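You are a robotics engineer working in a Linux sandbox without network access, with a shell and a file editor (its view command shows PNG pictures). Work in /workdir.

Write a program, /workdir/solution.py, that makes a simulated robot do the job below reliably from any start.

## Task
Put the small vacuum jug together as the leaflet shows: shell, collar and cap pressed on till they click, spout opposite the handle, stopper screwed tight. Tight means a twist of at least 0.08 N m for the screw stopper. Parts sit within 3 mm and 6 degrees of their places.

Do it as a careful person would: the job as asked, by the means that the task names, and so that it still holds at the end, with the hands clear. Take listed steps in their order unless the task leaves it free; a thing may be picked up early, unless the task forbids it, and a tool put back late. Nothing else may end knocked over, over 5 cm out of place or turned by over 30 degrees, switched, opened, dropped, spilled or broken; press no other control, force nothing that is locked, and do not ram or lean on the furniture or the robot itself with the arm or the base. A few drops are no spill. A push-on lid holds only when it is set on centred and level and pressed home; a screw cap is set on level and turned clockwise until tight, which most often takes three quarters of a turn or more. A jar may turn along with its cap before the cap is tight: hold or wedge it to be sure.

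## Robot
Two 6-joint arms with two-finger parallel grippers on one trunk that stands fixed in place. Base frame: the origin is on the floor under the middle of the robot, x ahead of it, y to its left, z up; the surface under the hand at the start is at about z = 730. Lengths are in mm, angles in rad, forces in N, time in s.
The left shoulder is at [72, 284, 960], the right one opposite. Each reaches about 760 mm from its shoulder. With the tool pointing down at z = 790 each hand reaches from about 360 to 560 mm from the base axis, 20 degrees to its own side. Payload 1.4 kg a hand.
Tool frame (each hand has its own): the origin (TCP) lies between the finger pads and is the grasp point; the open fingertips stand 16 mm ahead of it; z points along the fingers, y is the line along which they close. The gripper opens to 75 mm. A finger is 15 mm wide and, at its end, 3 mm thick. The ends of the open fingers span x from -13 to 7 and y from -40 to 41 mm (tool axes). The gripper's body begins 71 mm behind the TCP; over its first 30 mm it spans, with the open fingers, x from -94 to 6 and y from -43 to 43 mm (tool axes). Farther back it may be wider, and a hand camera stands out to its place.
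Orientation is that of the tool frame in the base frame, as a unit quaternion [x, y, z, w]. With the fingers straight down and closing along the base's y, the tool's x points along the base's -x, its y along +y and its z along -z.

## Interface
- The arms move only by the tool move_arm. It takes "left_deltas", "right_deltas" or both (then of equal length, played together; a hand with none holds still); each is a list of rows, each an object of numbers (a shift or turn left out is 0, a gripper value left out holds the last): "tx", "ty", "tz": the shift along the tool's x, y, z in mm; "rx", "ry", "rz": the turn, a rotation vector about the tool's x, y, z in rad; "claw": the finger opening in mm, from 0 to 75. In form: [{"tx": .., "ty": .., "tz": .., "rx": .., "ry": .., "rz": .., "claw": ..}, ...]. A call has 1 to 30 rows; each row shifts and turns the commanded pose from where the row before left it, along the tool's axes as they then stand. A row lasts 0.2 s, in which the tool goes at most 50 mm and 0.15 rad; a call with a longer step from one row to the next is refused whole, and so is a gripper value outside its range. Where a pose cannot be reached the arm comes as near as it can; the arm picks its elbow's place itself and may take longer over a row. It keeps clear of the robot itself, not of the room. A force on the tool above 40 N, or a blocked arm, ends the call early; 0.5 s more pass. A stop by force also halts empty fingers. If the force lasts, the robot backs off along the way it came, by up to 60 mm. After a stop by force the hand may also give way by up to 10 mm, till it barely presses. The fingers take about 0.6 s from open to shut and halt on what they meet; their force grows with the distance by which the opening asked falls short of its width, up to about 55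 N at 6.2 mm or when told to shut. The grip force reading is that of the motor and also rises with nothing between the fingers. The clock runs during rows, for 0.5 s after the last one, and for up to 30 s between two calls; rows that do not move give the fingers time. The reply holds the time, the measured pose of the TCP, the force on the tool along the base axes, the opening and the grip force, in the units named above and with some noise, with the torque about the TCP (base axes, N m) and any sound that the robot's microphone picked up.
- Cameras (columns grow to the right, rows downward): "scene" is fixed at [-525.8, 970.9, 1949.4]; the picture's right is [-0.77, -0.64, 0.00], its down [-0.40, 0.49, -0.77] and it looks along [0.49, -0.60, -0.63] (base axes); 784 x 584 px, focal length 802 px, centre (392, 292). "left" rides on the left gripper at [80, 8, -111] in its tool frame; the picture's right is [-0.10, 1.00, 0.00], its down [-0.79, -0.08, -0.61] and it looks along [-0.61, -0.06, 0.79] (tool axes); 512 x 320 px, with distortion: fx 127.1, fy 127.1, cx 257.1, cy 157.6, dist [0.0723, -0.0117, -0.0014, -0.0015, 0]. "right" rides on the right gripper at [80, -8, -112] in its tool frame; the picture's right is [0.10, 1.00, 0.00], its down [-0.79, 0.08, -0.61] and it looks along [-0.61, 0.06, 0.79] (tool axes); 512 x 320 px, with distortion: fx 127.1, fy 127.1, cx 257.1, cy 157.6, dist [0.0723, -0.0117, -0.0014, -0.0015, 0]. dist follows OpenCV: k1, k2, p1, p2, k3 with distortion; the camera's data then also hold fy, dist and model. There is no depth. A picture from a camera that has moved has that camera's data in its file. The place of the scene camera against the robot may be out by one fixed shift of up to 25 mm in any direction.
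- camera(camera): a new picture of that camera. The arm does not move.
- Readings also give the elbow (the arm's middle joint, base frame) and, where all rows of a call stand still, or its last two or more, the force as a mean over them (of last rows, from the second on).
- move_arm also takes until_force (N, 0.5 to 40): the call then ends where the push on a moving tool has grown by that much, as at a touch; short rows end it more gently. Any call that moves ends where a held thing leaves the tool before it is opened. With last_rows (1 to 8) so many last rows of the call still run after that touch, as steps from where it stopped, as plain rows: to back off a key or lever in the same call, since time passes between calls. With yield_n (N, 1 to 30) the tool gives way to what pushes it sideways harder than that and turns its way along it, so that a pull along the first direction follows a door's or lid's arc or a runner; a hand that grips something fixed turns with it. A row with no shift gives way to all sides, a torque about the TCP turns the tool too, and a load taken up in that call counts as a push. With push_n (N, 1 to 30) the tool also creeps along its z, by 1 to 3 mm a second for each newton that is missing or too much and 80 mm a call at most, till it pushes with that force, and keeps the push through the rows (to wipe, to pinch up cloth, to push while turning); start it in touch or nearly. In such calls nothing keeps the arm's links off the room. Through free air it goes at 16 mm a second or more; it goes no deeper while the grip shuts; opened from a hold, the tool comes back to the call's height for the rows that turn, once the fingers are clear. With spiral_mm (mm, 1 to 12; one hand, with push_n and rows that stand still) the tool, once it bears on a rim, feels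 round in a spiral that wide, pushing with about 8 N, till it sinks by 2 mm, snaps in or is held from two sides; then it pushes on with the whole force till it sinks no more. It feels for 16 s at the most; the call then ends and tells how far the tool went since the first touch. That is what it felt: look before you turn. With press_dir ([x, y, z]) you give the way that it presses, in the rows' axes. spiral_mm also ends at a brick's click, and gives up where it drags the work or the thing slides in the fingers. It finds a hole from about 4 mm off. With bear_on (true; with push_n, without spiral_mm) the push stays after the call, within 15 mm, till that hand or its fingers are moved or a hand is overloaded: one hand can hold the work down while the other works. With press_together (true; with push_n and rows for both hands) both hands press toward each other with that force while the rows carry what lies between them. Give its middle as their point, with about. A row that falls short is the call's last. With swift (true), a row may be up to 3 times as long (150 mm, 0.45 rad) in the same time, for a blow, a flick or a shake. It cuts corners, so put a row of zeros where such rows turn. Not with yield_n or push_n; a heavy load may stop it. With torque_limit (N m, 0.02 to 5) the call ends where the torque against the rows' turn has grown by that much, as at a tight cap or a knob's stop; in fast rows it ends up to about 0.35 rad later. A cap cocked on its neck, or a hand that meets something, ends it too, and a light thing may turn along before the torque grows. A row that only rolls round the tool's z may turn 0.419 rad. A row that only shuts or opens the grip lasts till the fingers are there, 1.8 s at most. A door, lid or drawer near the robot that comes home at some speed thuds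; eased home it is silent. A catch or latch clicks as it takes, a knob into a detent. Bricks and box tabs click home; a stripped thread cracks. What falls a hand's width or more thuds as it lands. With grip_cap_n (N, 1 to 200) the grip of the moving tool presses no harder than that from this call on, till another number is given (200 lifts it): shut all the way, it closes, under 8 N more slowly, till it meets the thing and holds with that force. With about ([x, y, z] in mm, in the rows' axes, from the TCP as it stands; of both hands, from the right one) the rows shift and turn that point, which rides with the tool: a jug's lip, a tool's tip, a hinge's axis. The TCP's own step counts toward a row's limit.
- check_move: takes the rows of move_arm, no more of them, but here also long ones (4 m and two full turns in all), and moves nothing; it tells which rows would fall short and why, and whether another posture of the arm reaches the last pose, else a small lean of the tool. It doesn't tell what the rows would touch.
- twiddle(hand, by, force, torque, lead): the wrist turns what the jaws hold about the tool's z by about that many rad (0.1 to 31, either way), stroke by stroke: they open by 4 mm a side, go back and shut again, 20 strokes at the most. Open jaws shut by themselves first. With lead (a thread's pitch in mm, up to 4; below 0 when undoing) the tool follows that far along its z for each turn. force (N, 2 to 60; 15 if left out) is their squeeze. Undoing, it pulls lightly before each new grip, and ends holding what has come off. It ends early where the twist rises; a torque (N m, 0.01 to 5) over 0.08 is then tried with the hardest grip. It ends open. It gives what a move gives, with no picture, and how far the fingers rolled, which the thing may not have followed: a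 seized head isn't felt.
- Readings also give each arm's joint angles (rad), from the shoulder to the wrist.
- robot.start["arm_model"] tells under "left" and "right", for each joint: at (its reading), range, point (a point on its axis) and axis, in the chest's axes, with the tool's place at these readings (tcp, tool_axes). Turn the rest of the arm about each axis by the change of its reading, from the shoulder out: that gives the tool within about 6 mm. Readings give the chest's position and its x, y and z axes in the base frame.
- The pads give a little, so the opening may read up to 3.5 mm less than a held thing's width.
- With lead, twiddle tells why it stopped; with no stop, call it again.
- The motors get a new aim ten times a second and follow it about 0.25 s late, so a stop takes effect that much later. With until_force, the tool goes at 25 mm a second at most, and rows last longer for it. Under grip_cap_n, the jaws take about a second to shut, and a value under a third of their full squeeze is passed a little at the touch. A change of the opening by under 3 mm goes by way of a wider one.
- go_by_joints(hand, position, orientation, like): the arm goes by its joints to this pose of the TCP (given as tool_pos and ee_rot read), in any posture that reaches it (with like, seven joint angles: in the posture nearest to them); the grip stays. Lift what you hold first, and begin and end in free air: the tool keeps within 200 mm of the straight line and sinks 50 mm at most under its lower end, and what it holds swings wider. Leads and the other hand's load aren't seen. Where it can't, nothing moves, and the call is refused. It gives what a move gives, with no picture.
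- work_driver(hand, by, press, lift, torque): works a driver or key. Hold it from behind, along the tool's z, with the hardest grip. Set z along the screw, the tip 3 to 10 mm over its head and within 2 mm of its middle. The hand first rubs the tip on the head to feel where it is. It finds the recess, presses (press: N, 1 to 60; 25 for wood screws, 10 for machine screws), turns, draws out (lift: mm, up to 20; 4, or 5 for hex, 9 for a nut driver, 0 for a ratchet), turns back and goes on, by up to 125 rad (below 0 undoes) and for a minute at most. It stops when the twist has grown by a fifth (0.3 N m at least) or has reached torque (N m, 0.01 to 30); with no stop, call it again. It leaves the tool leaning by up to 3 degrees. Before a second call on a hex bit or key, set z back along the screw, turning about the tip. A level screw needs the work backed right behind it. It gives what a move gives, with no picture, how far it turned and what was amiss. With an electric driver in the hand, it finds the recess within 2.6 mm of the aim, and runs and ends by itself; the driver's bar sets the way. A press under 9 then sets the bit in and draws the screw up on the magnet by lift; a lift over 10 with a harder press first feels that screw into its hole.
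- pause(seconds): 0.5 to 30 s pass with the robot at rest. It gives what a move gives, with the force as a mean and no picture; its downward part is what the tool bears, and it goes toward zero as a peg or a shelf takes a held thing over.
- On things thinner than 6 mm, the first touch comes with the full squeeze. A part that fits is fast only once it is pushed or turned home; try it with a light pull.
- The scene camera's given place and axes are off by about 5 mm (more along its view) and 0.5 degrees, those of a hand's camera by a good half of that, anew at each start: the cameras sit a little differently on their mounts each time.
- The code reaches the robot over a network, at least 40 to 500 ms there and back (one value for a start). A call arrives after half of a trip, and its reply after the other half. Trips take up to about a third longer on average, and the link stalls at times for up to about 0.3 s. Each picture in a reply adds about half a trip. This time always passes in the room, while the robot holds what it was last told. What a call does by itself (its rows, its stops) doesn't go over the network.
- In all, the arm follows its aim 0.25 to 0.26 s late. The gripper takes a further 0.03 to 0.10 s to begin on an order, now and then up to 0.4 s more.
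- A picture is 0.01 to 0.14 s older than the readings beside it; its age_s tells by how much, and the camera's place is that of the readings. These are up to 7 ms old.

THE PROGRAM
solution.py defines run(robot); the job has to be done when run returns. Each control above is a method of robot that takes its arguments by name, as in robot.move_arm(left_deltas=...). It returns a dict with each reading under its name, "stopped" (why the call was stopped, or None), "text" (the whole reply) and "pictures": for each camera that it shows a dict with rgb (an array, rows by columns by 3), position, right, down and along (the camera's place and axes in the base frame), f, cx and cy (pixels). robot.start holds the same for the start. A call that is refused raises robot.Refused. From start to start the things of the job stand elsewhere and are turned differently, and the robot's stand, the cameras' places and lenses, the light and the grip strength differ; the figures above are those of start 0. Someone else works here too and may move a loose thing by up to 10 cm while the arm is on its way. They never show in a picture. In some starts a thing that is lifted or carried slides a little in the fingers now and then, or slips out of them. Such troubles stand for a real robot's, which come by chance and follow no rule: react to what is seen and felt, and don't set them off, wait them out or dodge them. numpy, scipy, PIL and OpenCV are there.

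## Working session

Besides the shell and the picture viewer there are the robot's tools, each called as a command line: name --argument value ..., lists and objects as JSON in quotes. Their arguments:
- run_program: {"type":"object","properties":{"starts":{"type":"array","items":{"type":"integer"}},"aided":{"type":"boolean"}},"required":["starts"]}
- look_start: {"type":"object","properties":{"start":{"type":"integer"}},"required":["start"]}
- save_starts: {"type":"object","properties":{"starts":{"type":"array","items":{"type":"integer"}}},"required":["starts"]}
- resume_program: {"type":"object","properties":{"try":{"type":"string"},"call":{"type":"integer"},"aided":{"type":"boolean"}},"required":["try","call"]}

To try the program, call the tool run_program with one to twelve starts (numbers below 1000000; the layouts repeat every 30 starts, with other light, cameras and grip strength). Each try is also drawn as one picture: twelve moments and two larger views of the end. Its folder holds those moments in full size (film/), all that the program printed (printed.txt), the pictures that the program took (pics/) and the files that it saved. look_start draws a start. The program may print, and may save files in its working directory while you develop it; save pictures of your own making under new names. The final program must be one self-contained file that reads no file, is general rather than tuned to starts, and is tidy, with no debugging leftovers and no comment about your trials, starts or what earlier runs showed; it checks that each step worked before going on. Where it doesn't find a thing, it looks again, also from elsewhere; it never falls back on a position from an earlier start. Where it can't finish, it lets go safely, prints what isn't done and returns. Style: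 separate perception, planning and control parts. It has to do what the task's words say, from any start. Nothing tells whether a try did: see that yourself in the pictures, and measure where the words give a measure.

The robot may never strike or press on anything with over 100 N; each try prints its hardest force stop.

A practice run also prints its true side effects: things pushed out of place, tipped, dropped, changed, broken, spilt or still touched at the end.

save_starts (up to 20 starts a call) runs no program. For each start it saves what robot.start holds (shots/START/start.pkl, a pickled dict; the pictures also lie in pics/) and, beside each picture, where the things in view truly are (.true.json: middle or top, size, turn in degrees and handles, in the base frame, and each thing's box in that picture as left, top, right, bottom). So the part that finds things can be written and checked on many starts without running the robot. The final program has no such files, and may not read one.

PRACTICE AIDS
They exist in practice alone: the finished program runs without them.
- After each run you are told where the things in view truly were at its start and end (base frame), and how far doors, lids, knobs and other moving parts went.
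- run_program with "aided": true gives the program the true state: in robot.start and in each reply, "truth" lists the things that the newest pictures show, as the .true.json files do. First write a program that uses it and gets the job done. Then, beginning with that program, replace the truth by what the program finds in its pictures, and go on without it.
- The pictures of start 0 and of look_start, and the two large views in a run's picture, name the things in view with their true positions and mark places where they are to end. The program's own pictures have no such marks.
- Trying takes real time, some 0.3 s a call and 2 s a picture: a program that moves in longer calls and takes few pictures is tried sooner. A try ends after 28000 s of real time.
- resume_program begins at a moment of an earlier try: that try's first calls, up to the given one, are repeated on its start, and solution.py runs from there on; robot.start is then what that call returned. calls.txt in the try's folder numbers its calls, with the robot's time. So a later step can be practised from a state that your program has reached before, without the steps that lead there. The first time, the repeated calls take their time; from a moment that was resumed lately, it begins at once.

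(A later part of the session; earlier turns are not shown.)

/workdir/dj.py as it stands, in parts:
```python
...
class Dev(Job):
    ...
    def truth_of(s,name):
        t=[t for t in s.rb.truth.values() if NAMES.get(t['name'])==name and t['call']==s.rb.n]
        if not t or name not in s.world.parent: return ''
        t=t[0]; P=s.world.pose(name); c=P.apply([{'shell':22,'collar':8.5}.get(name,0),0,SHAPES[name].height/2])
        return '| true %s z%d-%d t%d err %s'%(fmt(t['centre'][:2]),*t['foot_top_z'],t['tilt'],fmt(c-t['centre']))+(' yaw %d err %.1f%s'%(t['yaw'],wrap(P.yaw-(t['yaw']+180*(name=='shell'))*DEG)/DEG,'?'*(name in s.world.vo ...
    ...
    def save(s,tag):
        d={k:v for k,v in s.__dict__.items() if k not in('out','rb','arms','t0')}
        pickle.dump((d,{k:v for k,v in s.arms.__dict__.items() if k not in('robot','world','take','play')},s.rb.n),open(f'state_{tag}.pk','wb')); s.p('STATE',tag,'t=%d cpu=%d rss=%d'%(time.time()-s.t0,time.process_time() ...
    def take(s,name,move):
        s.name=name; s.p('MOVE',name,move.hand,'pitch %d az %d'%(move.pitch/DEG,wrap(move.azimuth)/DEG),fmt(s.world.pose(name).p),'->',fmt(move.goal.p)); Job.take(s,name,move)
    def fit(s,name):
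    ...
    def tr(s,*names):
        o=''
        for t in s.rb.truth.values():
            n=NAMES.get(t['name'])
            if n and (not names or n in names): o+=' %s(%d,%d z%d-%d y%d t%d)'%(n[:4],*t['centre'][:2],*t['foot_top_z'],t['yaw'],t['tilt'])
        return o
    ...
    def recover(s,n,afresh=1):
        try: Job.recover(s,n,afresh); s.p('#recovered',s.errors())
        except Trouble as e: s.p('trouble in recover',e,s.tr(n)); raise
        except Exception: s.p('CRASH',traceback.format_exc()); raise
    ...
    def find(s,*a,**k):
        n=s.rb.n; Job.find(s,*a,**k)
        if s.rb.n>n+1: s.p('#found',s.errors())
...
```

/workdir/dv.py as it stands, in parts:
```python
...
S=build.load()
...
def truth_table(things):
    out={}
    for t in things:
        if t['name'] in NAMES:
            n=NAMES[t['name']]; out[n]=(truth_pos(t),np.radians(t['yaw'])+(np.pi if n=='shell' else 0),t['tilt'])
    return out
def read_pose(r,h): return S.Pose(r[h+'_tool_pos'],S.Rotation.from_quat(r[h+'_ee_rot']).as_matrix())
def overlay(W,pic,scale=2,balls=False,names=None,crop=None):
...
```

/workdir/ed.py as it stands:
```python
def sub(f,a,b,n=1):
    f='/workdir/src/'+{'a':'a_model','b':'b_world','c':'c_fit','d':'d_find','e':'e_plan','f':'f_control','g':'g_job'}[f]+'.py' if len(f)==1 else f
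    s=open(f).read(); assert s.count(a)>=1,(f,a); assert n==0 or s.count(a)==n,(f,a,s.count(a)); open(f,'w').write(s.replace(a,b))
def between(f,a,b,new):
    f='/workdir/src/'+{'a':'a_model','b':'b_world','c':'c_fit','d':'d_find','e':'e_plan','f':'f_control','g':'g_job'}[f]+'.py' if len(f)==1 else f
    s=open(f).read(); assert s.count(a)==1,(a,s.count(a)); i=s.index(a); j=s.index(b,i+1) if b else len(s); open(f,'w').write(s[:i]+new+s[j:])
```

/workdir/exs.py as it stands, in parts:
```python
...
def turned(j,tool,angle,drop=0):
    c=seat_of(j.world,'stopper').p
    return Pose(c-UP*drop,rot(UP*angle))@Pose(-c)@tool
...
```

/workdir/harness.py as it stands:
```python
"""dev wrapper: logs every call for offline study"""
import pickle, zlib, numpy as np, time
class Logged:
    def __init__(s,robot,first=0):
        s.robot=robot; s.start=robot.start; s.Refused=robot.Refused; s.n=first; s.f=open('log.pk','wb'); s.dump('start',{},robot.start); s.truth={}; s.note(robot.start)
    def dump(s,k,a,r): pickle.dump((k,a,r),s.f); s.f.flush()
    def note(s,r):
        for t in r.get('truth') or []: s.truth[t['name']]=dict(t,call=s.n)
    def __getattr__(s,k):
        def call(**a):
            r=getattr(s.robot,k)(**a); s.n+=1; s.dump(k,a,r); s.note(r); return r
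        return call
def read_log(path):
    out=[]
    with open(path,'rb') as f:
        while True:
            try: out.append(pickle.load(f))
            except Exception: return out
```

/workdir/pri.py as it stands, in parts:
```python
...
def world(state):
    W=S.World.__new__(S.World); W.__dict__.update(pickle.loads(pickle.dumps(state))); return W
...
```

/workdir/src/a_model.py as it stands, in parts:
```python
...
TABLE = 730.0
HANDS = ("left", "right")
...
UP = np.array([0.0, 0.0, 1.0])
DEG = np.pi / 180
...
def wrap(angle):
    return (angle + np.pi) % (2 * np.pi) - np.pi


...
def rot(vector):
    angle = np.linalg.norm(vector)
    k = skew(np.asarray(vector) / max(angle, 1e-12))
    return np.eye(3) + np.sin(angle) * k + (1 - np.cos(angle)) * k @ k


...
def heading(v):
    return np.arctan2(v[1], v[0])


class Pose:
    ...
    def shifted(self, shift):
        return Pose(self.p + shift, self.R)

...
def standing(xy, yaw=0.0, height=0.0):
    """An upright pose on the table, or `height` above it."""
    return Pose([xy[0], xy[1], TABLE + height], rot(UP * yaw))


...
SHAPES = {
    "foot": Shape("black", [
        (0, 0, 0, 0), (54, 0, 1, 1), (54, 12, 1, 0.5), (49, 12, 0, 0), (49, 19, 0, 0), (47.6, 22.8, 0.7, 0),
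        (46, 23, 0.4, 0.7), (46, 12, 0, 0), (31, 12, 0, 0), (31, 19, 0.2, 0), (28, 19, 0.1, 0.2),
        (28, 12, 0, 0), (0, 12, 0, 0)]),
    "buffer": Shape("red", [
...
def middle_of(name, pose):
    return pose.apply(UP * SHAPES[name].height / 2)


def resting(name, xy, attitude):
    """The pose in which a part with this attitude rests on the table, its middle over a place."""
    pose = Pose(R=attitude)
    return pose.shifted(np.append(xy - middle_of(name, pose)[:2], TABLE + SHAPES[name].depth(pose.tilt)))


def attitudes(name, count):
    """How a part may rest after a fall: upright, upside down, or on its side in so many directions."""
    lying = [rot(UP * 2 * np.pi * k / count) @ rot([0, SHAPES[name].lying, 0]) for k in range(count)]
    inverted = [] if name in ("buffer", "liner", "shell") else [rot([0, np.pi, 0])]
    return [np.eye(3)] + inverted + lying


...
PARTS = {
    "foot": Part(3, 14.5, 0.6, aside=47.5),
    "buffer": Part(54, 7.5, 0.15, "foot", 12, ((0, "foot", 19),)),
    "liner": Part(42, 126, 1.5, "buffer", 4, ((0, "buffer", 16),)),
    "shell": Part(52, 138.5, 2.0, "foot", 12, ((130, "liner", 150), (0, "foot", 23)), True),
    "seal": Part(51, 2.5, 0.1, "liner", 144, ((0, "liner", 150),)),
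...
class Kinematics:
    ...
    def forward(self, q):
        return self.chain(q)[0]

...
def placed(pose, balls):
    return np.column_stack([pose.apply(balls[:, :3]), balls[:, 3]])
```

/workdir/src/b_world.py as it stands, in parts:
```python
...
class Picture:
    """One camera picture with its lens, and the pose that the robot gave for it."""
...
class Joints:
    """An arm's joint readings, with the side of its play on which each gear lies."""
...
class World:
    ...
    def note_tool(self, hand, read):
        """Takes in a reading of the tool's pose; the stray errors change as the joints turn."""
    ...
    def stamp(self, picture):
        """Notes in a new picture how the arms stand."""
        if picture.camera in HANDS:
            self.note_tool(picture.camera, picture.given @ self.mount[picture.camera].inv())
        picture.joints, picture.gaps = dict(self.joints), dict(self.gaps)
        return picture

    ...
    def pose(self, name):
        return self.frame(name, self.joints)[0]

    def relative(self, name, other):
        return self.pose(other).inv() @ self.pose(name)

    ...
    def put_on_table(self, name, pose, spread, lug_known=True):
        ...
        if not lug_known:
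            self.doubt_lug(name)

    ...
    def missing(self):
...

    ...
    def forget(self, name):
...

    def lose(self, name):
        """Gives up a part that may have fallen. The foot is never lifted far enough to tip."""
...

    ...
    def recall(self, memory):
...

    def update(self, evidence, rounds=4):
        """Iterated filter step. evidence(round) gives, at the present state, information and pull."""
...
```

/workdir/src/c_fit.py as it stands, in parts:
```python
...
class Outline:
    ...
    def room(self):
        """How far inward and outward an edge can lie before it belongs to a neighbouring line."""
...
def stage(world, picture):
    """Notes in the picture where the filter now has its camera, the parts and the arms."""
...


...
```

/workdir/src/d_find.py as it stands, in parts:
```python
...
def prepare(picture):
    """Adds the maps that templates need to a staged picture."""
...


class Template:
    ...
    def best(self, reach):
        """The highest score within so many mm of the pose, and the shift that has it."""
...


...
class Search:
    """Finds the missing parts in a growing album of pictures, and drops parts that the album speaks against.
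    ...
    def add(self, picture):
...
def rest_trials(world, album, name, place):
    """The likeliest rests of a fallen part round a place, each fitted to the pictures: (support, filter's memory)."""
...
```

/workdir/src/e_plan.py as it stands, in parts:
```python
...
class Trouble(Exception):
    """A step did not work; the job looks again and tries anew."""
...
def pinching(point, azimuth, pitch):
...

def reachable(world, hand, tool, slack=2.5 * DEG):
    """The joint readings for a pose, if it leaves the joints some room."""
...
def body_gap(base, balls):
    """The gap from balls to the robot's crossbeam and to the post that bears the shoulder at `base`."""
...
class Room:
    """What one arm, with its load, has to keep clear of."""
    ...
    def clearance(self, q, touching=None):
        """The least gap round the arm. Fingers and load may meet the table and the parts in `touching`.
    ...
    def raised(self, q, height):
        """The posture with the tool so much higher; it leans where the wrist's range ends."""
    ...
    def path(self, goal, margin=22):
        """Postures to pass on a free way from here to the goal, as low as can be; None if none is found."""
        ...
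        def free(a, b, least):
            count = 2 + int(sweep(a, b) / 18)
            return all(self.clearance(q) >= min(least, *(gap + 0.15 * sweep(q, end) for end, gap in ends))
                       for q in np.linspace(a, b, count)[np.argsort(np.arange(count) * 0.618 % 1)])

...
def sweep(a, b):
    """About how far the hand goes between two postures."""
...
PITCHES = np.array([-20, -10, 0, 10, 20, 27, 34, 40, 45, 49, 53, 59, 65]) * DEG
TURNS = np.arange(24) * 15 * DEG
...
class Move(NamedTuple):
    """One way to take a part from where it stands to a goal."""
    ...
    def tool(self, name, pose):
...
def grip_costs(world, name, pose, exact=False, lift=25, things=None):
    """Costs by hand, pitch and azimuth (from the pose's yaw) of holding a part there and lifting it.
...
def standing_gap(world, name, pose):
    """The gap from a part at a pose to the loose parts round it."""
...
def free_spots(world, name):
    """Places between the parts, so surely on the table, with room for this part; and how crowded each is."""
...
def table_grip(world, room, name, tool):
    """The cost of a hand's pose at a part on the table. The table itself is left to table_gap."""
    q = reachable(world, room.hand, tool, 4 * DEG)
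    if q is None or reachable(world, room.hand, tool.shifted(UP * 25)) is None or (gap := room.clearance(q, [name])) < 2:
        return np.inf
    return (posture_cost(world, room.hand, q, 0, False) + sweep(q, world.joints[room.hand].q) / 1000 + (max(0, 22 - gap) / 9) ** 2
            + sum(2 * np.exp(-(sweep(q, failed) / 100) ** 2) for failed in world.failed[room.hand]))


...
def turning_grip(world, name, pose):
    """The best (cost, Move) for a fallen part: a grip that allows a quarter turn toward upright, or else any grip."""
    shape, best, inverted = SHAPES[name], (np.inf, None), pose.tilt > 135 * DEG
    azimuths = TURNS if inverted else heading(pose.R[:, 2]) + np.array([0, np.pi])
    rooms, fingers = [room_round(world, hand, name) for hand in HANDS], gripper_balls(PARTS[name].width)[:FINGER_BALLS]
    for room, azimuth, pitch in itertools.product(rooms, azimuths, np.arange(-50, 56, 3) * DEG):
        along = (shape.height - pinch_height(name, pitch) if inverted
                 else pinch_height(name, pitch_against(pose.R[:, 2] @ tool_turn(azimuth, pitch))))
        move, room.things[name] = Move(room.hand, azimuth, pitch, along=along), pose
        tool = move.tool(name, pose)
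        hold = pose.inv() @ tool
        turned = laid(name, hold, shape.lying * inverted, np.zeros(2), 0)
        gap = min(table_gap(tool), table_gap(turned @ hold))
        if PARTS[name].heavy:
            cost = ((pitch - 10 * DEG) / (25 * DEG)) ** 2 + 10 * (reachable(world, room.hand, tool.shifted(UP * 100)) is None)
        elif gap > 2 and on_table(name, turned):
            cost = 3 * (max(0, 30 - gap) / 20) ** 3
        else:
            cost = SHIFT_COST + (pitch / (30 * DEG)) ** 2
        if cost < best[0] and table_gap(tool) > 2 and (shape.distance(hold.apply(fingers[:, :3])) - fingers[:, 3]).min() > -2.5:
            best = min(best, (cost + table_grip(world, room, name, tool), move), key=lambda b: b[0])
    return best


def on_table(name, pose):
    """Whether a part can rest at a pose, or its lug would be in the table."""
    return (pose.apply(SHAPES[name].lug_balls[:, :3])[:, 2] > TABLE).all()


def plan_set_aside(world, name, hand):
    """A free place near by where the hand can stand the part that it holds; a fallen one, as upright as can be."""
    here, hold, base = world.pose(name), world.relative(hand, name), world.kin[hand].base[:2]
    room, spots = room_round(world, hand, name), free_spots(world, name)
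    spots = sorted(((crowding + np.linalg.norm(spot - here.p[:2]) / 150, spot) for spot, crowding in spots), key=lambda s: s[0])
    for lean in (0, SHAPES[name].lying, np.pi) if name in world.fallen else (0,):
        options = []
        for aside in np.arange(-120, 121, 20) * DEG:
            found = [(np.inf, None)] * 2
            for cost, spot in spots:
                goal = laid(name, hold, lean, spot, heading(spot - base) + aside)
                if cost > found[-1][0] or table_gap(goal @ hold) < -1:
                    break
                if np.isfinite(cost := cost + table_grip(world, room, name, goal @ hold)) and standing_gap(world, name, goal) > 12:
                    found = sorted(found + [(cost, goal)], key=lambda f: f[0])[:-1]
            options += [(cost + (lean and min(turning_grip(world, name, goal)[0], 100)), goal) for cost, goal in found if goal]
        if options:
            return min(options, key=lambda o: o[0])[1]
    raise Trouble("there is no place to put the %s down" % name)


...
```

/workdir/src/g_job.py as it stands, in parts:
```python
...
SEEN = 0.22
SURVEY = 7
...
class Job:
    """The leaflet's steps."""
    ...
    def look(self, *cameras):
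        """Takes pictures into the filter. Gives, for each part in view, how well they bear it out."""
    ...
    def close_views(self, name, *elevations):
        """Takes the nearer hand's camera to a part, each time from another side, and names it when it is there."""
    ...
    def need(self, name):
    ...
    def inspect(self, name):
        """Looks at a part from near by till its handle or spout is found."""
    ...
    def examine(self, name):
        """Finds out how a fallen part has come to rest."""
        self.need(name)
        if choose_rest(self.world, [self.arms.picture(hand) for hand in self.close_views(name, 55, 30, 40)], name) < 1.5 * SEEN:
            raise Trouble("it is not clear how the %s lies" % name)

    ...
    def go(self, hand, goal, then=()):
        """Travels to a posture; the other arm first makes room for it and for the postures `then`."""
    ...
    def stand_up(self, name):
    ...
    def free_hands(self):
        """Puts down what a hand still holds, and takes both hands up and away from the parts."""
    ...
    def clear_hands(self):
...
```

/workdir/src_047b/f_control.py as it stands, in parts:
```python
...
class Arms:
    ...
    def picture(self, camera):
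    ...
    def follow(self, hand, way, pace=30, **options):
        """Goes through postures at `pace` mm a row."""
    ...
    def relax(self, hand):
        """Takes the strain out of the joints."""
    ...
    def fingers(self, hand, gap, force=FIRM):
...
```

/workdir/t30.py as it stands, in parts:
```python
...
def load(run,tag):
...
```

```bash
cd /workdir && python - <<'E'
from ed import *
sub('e','''        elif gap > 2 and on_table(name, turned):''','''        elif gap > 2 and not (inverted and len(shape.tube) and turned.R[2, 0] < 0.85):  # a spout has to come on top''')
between('e','def on_table(','def plan_set_aside(','')
E
cat > rig.py <<'E'
"""practice rig: lays parts over on purpose, so that standing them up can be tried"""
from dj import *
import json,glob
rng=np.random.default_rng(5)
def layout(j):
    T=truth_table(j.rb.truth.values())
    def d(s):
        U=truth_table(json.load(open(f'/workdir/shots/{s}/pics/000_scene.true.json'))['things']); return np.median([np.linalg.norm(T[n][0]-U[n][0]) for n in T if n in U])
    return min(range(30),key=d)
def truth(j,name): return [t for t in j.rb.truth.values() if NAMES.get(t['name'])==name][0]
def let_fall(j,name,angle):
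    W,A=j.world,j.arms; here=W.pose(name); costs=grip_costs(W,name,here)
    if name=='collar': costs=costs+np.where(np.abs(np.sin(TURNS))<0.6,0,np.inf)
    costs=costs-(PITCHES>=30*DEG)[None,:,None]*3*(angle>100)+(PITCHES>49*DEG)[None,:,None]*9
    h,p,k=np.unravel_index(costs.argmin(),costs.shape); m=Move(HANDS[h],here.yaw+TURNS[k],PITCHES[p],here); j.take(name,m); h=m.hand
    spots=sorted(free_spots(W,name),key=lambda s:s[1]+np.linalg.norm(s[0]-here.p[:2])/400)[:25]; R=Room(W,h,75,other=False); hold=W.relative(h,name); best=(1e9,None)
    for _ in range(2500):
        spot=spots[rng.integers(len(spots))][0]; z=rng.uniform(35,160); az=heading(spot-W.kin[h].base[:2])+rng.uniform(-2.1,2.1)
        t=pinching(np.append(spot,TABLE+z),az,m.pitch+rng.choice([-1,1])*angle*DEG)
        if z<best[0] and (q:=reachable(W,h,t,5*DEG)) is not None and R.clearance(q)>14: best=(z,q)
    j.go(h,best[1]); j.p('#RIG lets',name,'fall from',int(best[0]),'tilt',int(W.pose(name).tilt/DEG))
    A.weight[h]=0; A.fingers(h,75); W.lose(name); A.relax(h); A.relax(h)
def push_over(j,name):
    W,A=j.world,j.arms; P=W.pose(name); best=(-1e9,None)
    for h in HANDS:
        R=Room(W,h,0,other=False)
        for d in TURNS:
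            u=rot(UP*d)[:,0]; az=heading(P.p-W.kin[h].base); pts=[P.p+UP*146+u*s for s in (-55,-20,20,60,95)]
            if name=='shell' and abs(wrap(d-P.yaw))<50*DEG: continue
            for pitch in (10,30,45):
                qs=[reachable(W,h,pinching(x,az,pitch*DEG)) for x in pts]
                if any(q is None for q in qs) or R.clearance(qs[0])<8 or min(R.clearance(q,[name]) for q in qs)<-10: continue
                lie=resting(name,(P.p+u*(SHAPES[name].radius+90))[:2],rot(UP*d)@rot([0,np.pi/2,0])); g=min(standing_gap(W,name,lie),60)-np.linalg.norm(middle_of(name,lie)[:2]-[400,0])/15
                if g>best[0]: best=(g,h,qs)
    _,h,qs=best; A.fingers(h,0); j.go(h,qs[0]); A.follow(h,qs[1:],10); A.follow(h,[Room(W,h).raised(qs[-1],60)],15); j.p('#RIG pushed',name); W.lose(name); A.fingers(h,75)
class Rig(Dev):
    def examine(s,name):
        s.name=name; W=s.world; s.need(name); album=[]; ks=[]
        for h in s.close_views(name,55,30,40): album.append(s.arms.picture(h)); ks.append(s.rb.n)
        with open('rests.pk','ab') as o: pickle.dump((name,ks,[(p.joints,p.gaps) for p in album],truth(s,name),{k:v for k,v in W.__dict__.items() if k!='lens'}),o)
        fit=S.fit_picture; S.fit_picture=S._fit; place=middle_of(name,W.pose(name))[:2]; W.forget(name)
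        for p in album: stage(W,p); prepare(p)
        trials=[]
        for sup,mem in rest_trials(W,album,name,place): P=W.pose(name); trials.append((sup,P.tilt/DEG,heading(P.R[:,2])/DEG,mem))
        S.fit_picture=fit; t=truth(s,name); trials.sort(key=lambda x:-x[0])
        s.p('#examine',name,'true tilt',t['tilt'],'age',s.rb.n-t['call'],' '.join('%.2f/t%d/%d'%x[:3] for x in trials))
        good=[x for x in trials if abs(x[1]-t['tilt'])<40 or name=='buffer' and x[1]==0 and t['tilt']>170]
        if good and good[0] is not trials[0]: s.p('#WRONG REST')
        W.recall((good or trials)[0][3]); s.p('#  ',s.truth_of(name))
        cv2.imwrite(f'x_{s.rb.n:03d}_{name}.jpg',np.vstack([overlay(W,p,3) for p in album])[...,::-1])
        if (good or trials)[0][0]<1.5*SEEN: raise Trouble('unclear')
    def turn_over(s,name):
        s.save('turn%d'%s.rb.n); c,m=turning_grip(s.world,name,s.world.pose(name))
        if m: s.p('#turn',name,'%.1f'%c,m.hand,'pitch %d az %d'%(m.pitch/DEG,wrap(m.azimuth)/DEG))
        Job.turn_over(s,name); s.p('#turned',name,'tilt %d'%(s.world.pose(name).tilt/DEG))
    def find_swing(s,name,hand):
        a=s.world.pose(name).tilt; Job.find_swing(s,name,hand); s.p('#swing %d -> %d'%(a/DEG,s.world.pose(name).tilt/DEG),s.tr(name))
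    def practise(s,name,angle):
        s.name=name; s.world.failed={h:[] for h in HANDS}
        try:
            s.find('scene'); s.inspect(name); push_over(s,name) if PARTS[name].heavy else let_fall(s,name,angle)
        except Exception: s.p('#RIG failed',traceback.format_exc()[-300:])
        s.world.failed={h:[] for h in HANDS}; s.save('fell_'+name)
        for attempt in (1,2,3):
            try:
                s.recover(name,attempt); s.p('#fell',s.tr(name)); s.world.fallen.add(name); s.stand_up(name); s.p('#STOOD',name,s.tr(name)); return
            except Trouble as e: s.p('trouble',e,s.tr(name))
            except Exception: s.p('CRASH',traceback.format_exc())
        s.p('#GAVE UP',name)
        with contextlib.suppress(Exception): s.free_hands()
        if name not in s.world.parent: s.world.put_on_table(name,standing(truth(s,name)['centre'][:2]),20)
SETS=[[('cap',160),('infuser',80),('shell',0)],[('seal',160),('collar',90),('liner',0)],[('stopper',160),('collar',160),('cap',160)],[('stopper',90),('seal',160),('infuser',80),('shell',0)]]
def run(robot):
    j=Rig(robot)
    try:
        j.find(pictures=SURVEY); k=layout(j); j.p('#layout',k)
        for name,angle in SETS[k%4]: j.practise(name,angle)
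        j.clear_hands(); j.look('scene'); j.p('END',j.tr())
    except Exception: j.p('CRASH',traceback.format_exc())
E
cat > t61.py <<'E'
"""dry run of the rig's planning and of examine on the logged upside-down cap"""
from t30 import *
from harness import read_log
import time
L=read_log('runs/045_start151/log.pk')[:470]
d,arms,n=pickle.load(open('runs/045_start151/state_t444.pk','rb')); W=d['world']; W.fallen=set(); W.forget('cap')
album=[]
for k in range(445,462):
    r=L[k][2]
    if 'left_tool_pos' in r:
        for h in HANDS: W.note_tool(h,read_pose(r,h)); W.gaps[h]=r[h+'_finger_gap']
    if k in (451,458,461): album.append(W.stamp(Picture('right',r['pictures']['right'])))
for p in album: stage(W,p); prepare(p)
t=time.time()
for sup,mem in rest_trials(W,album,'cap',np.array([450,-180.])): print('%.2f'%sup,int(W.pose('cap').tilt/DEG),W.pose('cap').p)
print(time.time()-t)
W.forget('cap'); W.lose('cap'); s=Search(W); t=time.time(); s.add(album[0]); print(time.time()-t,W.missing(),W.pose('cap').tilt)
E
OMP_NUM_THREADS=1 python t61.py
```

```text
0.72 179 [ 447.47 -185.16  744.93]
0.60 0 [ 450.54 -184.74  730.11]
0.37 90 [ 428.45 -185.28  759.99]
0.31 89 [ 434.07 -188.32  760.02]
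0.32 89 [ 420.23 -189.89  759.96]
0.38 89 [ 432.14 -190.55  760.04]
0.32 90 [ 428.64 -184.18  760.01]
0.30 89 [ 426.23 -191.41  760.01]
4.541729688644409Traceback (most recent call last):
  File "/workdir/t61.py", line 17, in <module>
    W.forget('cap'); W.lose('cap'); s=Search(W); t=time.time(); s.add(album[0]); print(time.time()-t,W.missing(),W.pose('cap').tilt)
                                                                                                                 ~~~~~~^^^^^^^
  File "/workdir/src/b_world.py", line 180, in pose
    return self.frame(name, self.joints)[0]
           ~~~~~~~~~~^^^^^^^^^^^^^^^^^^^
  File "/workdir/src/b_world.py", line 155, in frame
    return self.child(*self.frame(self.parent[name], joints), self.base[name], self.slot[name])
                                  ~~~~~~~~~~~^^^^^^
KeyError: 'cap'
```

```bash
cd /workdir && sed -i 's/name) < 1.5 \* SEEN:/name) < 2 * SEEN:/' src/g_job.py && sed -i 's/<1.5\*SEEN/<2*SEEN/' rig.py && cat > t62.py <<'E'
"""smoke test of the rig on a purely kinematic robot"""
import os,sys; sys.path.insert(0,'/workdir')
from rig import *
from harness import read_log
os.makedirs('/tmp/smoke',exist_ok=True)
run_=sys.argv[1]
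with open(f'/workdir/runs/{run_}/log.pk','rb') as f: st=pickle.load(f)[2]
os.chdir('/tmp/smoke')
class Fake:
    log=True; Refused=RuntimeError; start=st
    def move_arm(s,**a):
        r={k:v for k,v in st.items() if k not in('pictures','truth')}; r.update(text='',stopped=None)
        for h in HANDS:
            P=j.arms.command[h]; r[h+'_tool_pos']=P.p; r[h+'_ee_rot']=Rotation.from_matrix(P.R).as_quat(); g=j.world.gaps[h]
            for row in a.get(h+'_deltas',[]): g=row.get('claw',g)
            r[h+'_finger_gap']=g or PARTS[j.name].width-1
        return r
j=Rig(Fake(),f'/workdir/runs/{run_}/state_pre_buffer.pk'); j.world.fallen=set()
j.look=lambda *c:{n:1 for n in PARTS}; j.find_swing=lambda *a:0
print(layout(j))
for name,angle in SETS[0]+SETS[1]+SETS[2]+SETS[3][:1]:
    j.name=name; W=j.world; P=W.pose(name)
    try:
        push_over(j,name) if PARTS[name].heavy else let_fall(j,name,angle)
        at=attitudes(name,24); W.put_on_table(name,resting(name,P.p[:2],at[1] if angle>100 else at[14]@rot(UP*.87)),2); j.free_hands()
        for k in range(4):
            if W.pose(name).upright: break
            j.turn_over(name)
        W.fallen.discard(name)
    except Trouble as e: print(name,e); W.put_on_table(name,P,2)
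os.system('grep "#" out.txt')
E
OMP_NUM_THREADS=1 timeout 500 python t62.py 046_start165
```

```text
15Traceback (most recent call last):
  File "/workdir/t62.py", line 24, in <module>
    push_over(j,name) if PARTS[name].heavy else let_fall(j,name,angle)
                                                ~~~~~~~~^^^^^^^^^^^^^^
  File "/workdir/rig.py", line 21, in let_fall
    j.go(h,best[1]); j.p('#RIG lets',name,'fall from',int(best[0]),'tilt',int(W.pose(name).tilt/DEG))
    ~~~~^^^^^^^^^^^
  File "/workdir/src/g_job.py", line 151, in go
    for q in [*np.linspace(self.arms.read(hand), goal, 5)[1:], *then]])
               ~~~~~~~~~~~^^^^^^^^^^^^^^^^^^^^^^^^^^^^^^^
    delta = np.subtract(stop, start, dtype=type(dt))
TypeError: unsupported operand type(s) for -: 'NoneType' and 'float'
```

```bash
cd /workdir && python - <<'E'
from ed import *
sub('/workdir/rig.py','''    for _ in range(2500):
''','''    for n in range(30000):
        if n%3000==2999:
            if best[1] is not None: break
            angle-=10
''')
sub('/workdir/rig.py',"z=rng.uniform(35,160)","z=rng.uniform(35,170)")
E
OMP_NUM_THREADS=1 timeout 550 python t62.py 046_start165
```

```text
15Traceback (most recent call last):
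  File "/workdir/t62.py", line 28, in <module>
    j.turn_over(name)
    ~~~~~~~~~~~^^^^^^
  File "/workdir/rig.py", line 56, in turn_over
    s.save('turn%d'%s.rb.n); c,m=turning_grip(s.world,name,s.world.pose(name))
    ~~~~~~^^^^^^^^^^^^^^^^^
  File "/workdir/dj.py", line 61, in save
    pickle.dump((d,{k:v for k,v in s.arms.__dict__.items() if k not in('robot','world','take','play')},s.rb.n),open(f'state_{tag}.pk','wb')); s.p('STATE',tag,'t=%d cpu=%d rss=%d'%(time.time()-s.t0,time.process_time(),resource.getrusage(0).ru_maxrss/1024))
    ~~~~~~~~~~~^^^^^^^^^^^^^^^^^^^^^^^^^^^^^^^^^^^^^^^^^^^^^^^^^^^^^^^^^^^^^^^^^^^^^^^^^^^^^^^^^^^^^^^^^^^^^^^^^^^^^^^^^^^^^^^^^^^^^^^^^^^^^
_pickle.PicklingError: Can't pickle <function <lambda> at 0x7f2561f1f060>: attribute lookup <lambda> on __main__ failed
```

```bash
cd /workdir && sed -i 's/j.find_swing=lambda \*a:0/j.find_swing=j.save=lambda *a:0/' t62.py && OMP_NUM_THREADS=1 timeout 550 python t62.py 046_start165; wc -l /tmp/smoke/out.txt
```

```text
[48] #RIG lets cap fall from 117 tilt 120
[56] #turn cap 3.0 right pitch 46 az 75
[71] #turned cap tilt 90
[71] #turn cap 5.3 right pitch 52 az 68
[85] #turned cap tilt 0
[94] #RIG lets infuser fall from 99 tilt 80
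[101] #turn infuser 3.5 right pitch 13 az 0
[115] #turned infuser tilt 0
[119] #RIG pushed shell
[125] #turn shell 0.3 left pitch 7 az 14
[142] #turned shell tilt 0
[152] #RIG lets seal fall from 91 tilt 110
[160] #turn seal 5.5 right pitch 49 az 45
[175] #turned seal tilt 89
[175] #turn seal 3.1 left pitch 52 az -86
[191] #turned seal tilt 0
[203] #RIG lets collar fall from 118 tilt 90
[210] #turn collar 9.0 right pitch 55 az 0
[224] #RIG pushed liner
[229] #turn liner 0.9 right pitch -5 az 14
[245] #turned liner tilt 0
[254] #RIG lets stopper fall from 169 tilt 120
[261] #turn stopper 1.6 right pitch -41 az -120
[275] #turned stopper tilt 90
[275] #turn stopper 2.7 right pitch -41 az 37
[289] #turned stopper tilt 0
[299] #RIG lets collar fall from 118 tilt 120
[306] #turn collar 1.0 right pitch -41 az 150
[321] #turned collar tilt 90
[321] #turn collar 0.8 left pitch 49 az -111
[338] #turned collar tilt 0
[347] #RIG lets cap fall from 90 tilt 110
[354] #turn cap 2.9 right pitch 46 az 0
[371] #turned cap tilt 90
[371] #turn cap 7.3 right pitch 52 az 68
[385] #turned cap tilt 0
[395] #RIG lets stopper fall from 130 tilt 90
[402] #turn stopper 2.3 right pitch 49 az 0
[417] #turned stopper tilt 0
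15
collar no free way for the right arm
426 /tmp/smoke/out.txt
```

```bash
cd /workdir && sed -n '/^\[203\]/,/^\[224\]/p' /tmp/smoke/out.txt | cut -c1-150
```

```text
[203] go/travel r [493.3 -80.9 843.8] F [0.8 -0.2 0.4] gap 58  
[203] #RIG lets collar fall from 118 tilt 90
[204] fingers r [493.3 -80.9 843.8] F [0.8 -0.2 0.4] gap 75.0  
[205] relax r [493.3 -80.9 843.8] F [0.8 -0.2 0.4] gap 75.0  
[206] relax r [493.3 -80.9 843.8] F [0.8 -0.2 0.4] gap 75.0  
[207] free_hands/relax l [276.9 481.1 1095.1] F [-0.3 -0.4 0.9] gap 75.0  
[208] free_hands/fingers l [276.9 481.1 1095.1] F [-0.3 -0.4 0.9] gap 75.0  
[209] free_hands/relax r [493.3 -80.9 843.8] F [0.8 -0.2 0.4] gap 75.0  
[210] free_hands/fingers r [493.3 -80.9 843.8] F [0.8 -0.2 0.4] gap 75.0  
[210] #turn collar 9.0 right pitch 55 az 0
[211] turn_over/grip/fingers r [493.3 -80.9 843.8] F [0.8 -0.2 0.4] gap 75.0  
[212] grip/go/travel r [332.5 -170.1 806.8] F [0.8 -0.2 0.4] gap 75.0  
[213] grip/go/travel r [332.5 -170.1 806.8] F [0.8 -0.2 0.4] gap 75.0  
[214] turn_over/grip r [333.0 -171.8 766.6] F [0.8 -0.2 0.4] gap 75.0  
[215] grip/settle/sway r [335.0 -168.7 765.7] F [0.8 -0.2 0.4] gap 75.0  
[216] grip/settle/sway r [335.3 -168.6 759.5] F [0.8 -0.2 0.4] gap 75.0  
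[217] turn_over/grip/fingers r [335.3 -168.6 759.5] F [0.8 -0.2 0.4] gap 58  
[218] turn_over r [338.6 -165.6 791.7] F [0.8 -0.2 0.4] gap 58  
[219] fingers r [338.6 -165.6 791.7] F [0.8 -0.2 0.4] gap 41  
[220] go/travel r [498.7 -253.0 865.0] F [0.8 -0.2 0.4] gap 41  
[221] go/travel r [498.7 -253.0 865.0] F [0.8 -0.2 0.4] gap 41  
[222] go/travel r [498.7 -253.0 865.0] F [0.8 -0.2 0.4] gap 41  
[223]  r [463.0 -106.6 872.0] F [0.8 -0.2 0.4] gap 41  
[224]  r [464.3 -107.5 950.3] F [0.8 -0.2 0.4] gap 41  
```

```bash
cd /workdir && cat >> t62.py <<'E'
E
sed -i 's/^    except Trouble as e: print(name,e);/    except Trouble as e: print(name,e); pickle.dump((W,j.goal),open("\/tmp\/smoke\/fail.pk","wb"));/; s/^print(layout(j))/go=j.go\ndef go2(h,g,t=()): j.goal=(h,g); go(h,g,t)\nj.go=go2/' t62.py && OMP_NUM_THREADS=1 timeout 550 python t62.py 046_start165 | grep -v '#' ; cat > t63.py <<'E'
from t30 import *
W,(h,goal)=pickle.load(open('/tmp/smoke/fail.pk','rb')); R=Room(W,h); q=W.joints[h].q
print(q/DEG,goal/DEG,W.tool(h).p,W.tool(h,Joints(goal)).p,R.clearance(q),R.clearance(goal))
for hh in (0,25,50,90,130):
    way=[q,R.raised(q,hh),R.raised(goal,hh),goal]
    print(hh,[[int(R.clearance(x)) for x in np.linspace(a,b,9)] for a,b in zip(way,way[1:])])
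    print([[int(body_gap(W.kin[h].base,placed(W.kin[h].forward(x),R.bulk))) for x in np.linspace(a,b,9)] for a,b in zip(way,way[1:])])
E
OMP_NUM_THREADS=1 python t63.py
```

```text
collar no free way for the right arm
[ 41.99  11.54 165.02 -48.15 121.99  26.32] [ 53.16  25.21 135.72  13.27 123.37 -94.82] [ 330.63 -165.65  796.02] [ 339.98 -157.46  800.72] -6.2663633113248665 23.339604725770272
0 [[-6, -6, -6, -6, -6, -6, -6, -6, -6], [-6, -6, 0, 7, 5, 8, 14, 20, 23], [23, 23, 23, 23, 23, 23, 23, 23, 23]]
[[-4, -4, -4, -4, -4, -4, -4, -4, -4], [-4, -4, 1, 16, 40, 49, 41, 33, 25], [25, 25, 25, 25, 25, 25, 25, 25, 25]]
25 [[-6, -6, -5, -5, -5, -5, -5, -6, -6], [-6, -7, 0, 16, 33, 36, 40, 31, 23], [23, 23, 23, 23, 23, 23, 23, 23, 23]]
[[-4, -4, -3, -3, -3, -3, -3, -4, -4], [-4, -5, 1, 18, 51, 50, 42, 33, 25], [25, 25, 25, 25, 25, 25, 25, 25, 25]]
50 [[-6, -5, -4, -4, -4, -4, -4, -5, -6], [-6, -7, 3, 30, 46, 51, 45, 36, 27], [27, 26, 25, 24, 24, 24, 23, 23, 23]]
[[-4, -3, -2, -2, -2, -2, -2, -3, -4], [-4, -5, 5, 32, 67, 57, 47, 38, 29], [29, 28, 27, 26, 26, 26, 25, 25, 25]]
90 [[-6, -3, -2, -1, 0, 0, 0, 5, 12], [12, 15, 33, 62, 63, 65, 63, 53, 44], [44, 39, 35, 31, 28, 26, 25, 24, 23]]
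[[-4, -1, 0, 0, 1, 1, 2, 7, 14], [14, 17, 35, 64, 87, 76, 65, 55, 46], [46, 41, 37, 33, 30, 28, 27, 26, 25]]
130 [[-6, -1, 1, 4, 5, 11, 21, 33, 47], [47, 52, 68, 71, 90, 100, 89, 79, 70], [70, 60, 51, 43, 36, 31, 27, 25, 23]]
[[-4, 0, 3, 6, 7, 13, 23, 35, 49], [49, 54, 70, 73, 92, 102, 91, 81, 72], [72, 62, 53, 45, 38, 33, 29, 27, 25]]
```

```bash
cd /workdir && python - <<'E'
from ed import *
sub('e','''gap + 0.15 * sweep(q, end)''','''gap + least * sweep(q, end) / 145''')
sub('e','''    q = reachable(world, room.hand, tool, 4 * DEG)
    if q is None or reachable(world, room.hand, tool.shifted(UP * 25)) is None or (gap := room.clearance(q, [name])) < 2:
        return np.inf
''','''    q, lifted = reachable(world, room.hand, tool, 4 * DEG), reachable(world, room.hand, tool.shifted(UP * 25))
    if q is None or lifted is None or (gap := min(room.clearance(q, [name]), room.clearance(lifted, [name]))) < 2:
        return np.inf
''')
E
OMP_NUM_THREADS=1 timeout 550 python t62.py 046_start168 | tail -42; cat > solution.py <<'E'
import sys; sys.path.insert(0,'/workdir')
from rig import run
E
cp -r src src_048
```

```text
[85] #turn infuser 0.8 right pitch 19 az 0
[99] #turned infuser tilt 0
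[105] #RIG pushed shell
[111] #turn shell 0.2 left pitch 10 az 14
[127] #turned shell tilt 0
[137] #RIG lets seal fall from 103 tilt 120
[144] #turn seal 7.2 right pitch 49 az 59
[160] #turned seal tilt 89
[160] #turn seal 16.8 right pitch 13 az -43
[174] #turned seal tilt 89
[174] #turn seal 3.0 right pitch 52 az -63
[189] #turned seal tilt 0
[200] #RIG lets collar fall from 125 tilt 90
[208] #turn collar 16.6 left pitch 7 az 0
[221] #turned collar tilt 90
[221] #turn collar 0.5 left pitch 49 az -88
[235] #turned collar tilt 0
[241] #RIG pushed liner
[246] #turn liner 1.0 left pitch 22 az 14
[262] #turned liner tilt 0
[271] #RIG lets stopper fall from 101 tilt 110
[280] #turn stopper 1.7 right pitch 49 az 45
[296] #turned stopper tilt 90
[296] #turn stopper 17.0 right pitch -17 az -92
[311] #turned stopper tilt 89
[311] #turn stopper 2.1 right pitch 49 az 57
[326] #turned stopper tilt 0
[338] #RIG lets collar fall from 111 tilt 110
[346] #turn collar 2.4 left pitch -41 az -149
[362] #turned collar tilt 89
[362] #turn collar 1.0 right pitch 49 az 111
[378] #turned collar tilt 0
[390] #RIG lets cap fall from 89 tilt 110
[398] #turn cap 2.7 left pitch 46 az 15
[413] #turned cap tilt 90
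[413] #turn cap 5.7 right pitch 52 az 89
[430] #turned cap tilt 0
[440] #RIG lets stopper fall from 86 tilt 90
[447] #turn stopper 18.3 right pitch 4 az 0
[461] #turned stopper tilt 90
[461] #turn stopper 2.1 right pitch 49 az 63
[475] #turned stopper tilt 0
```

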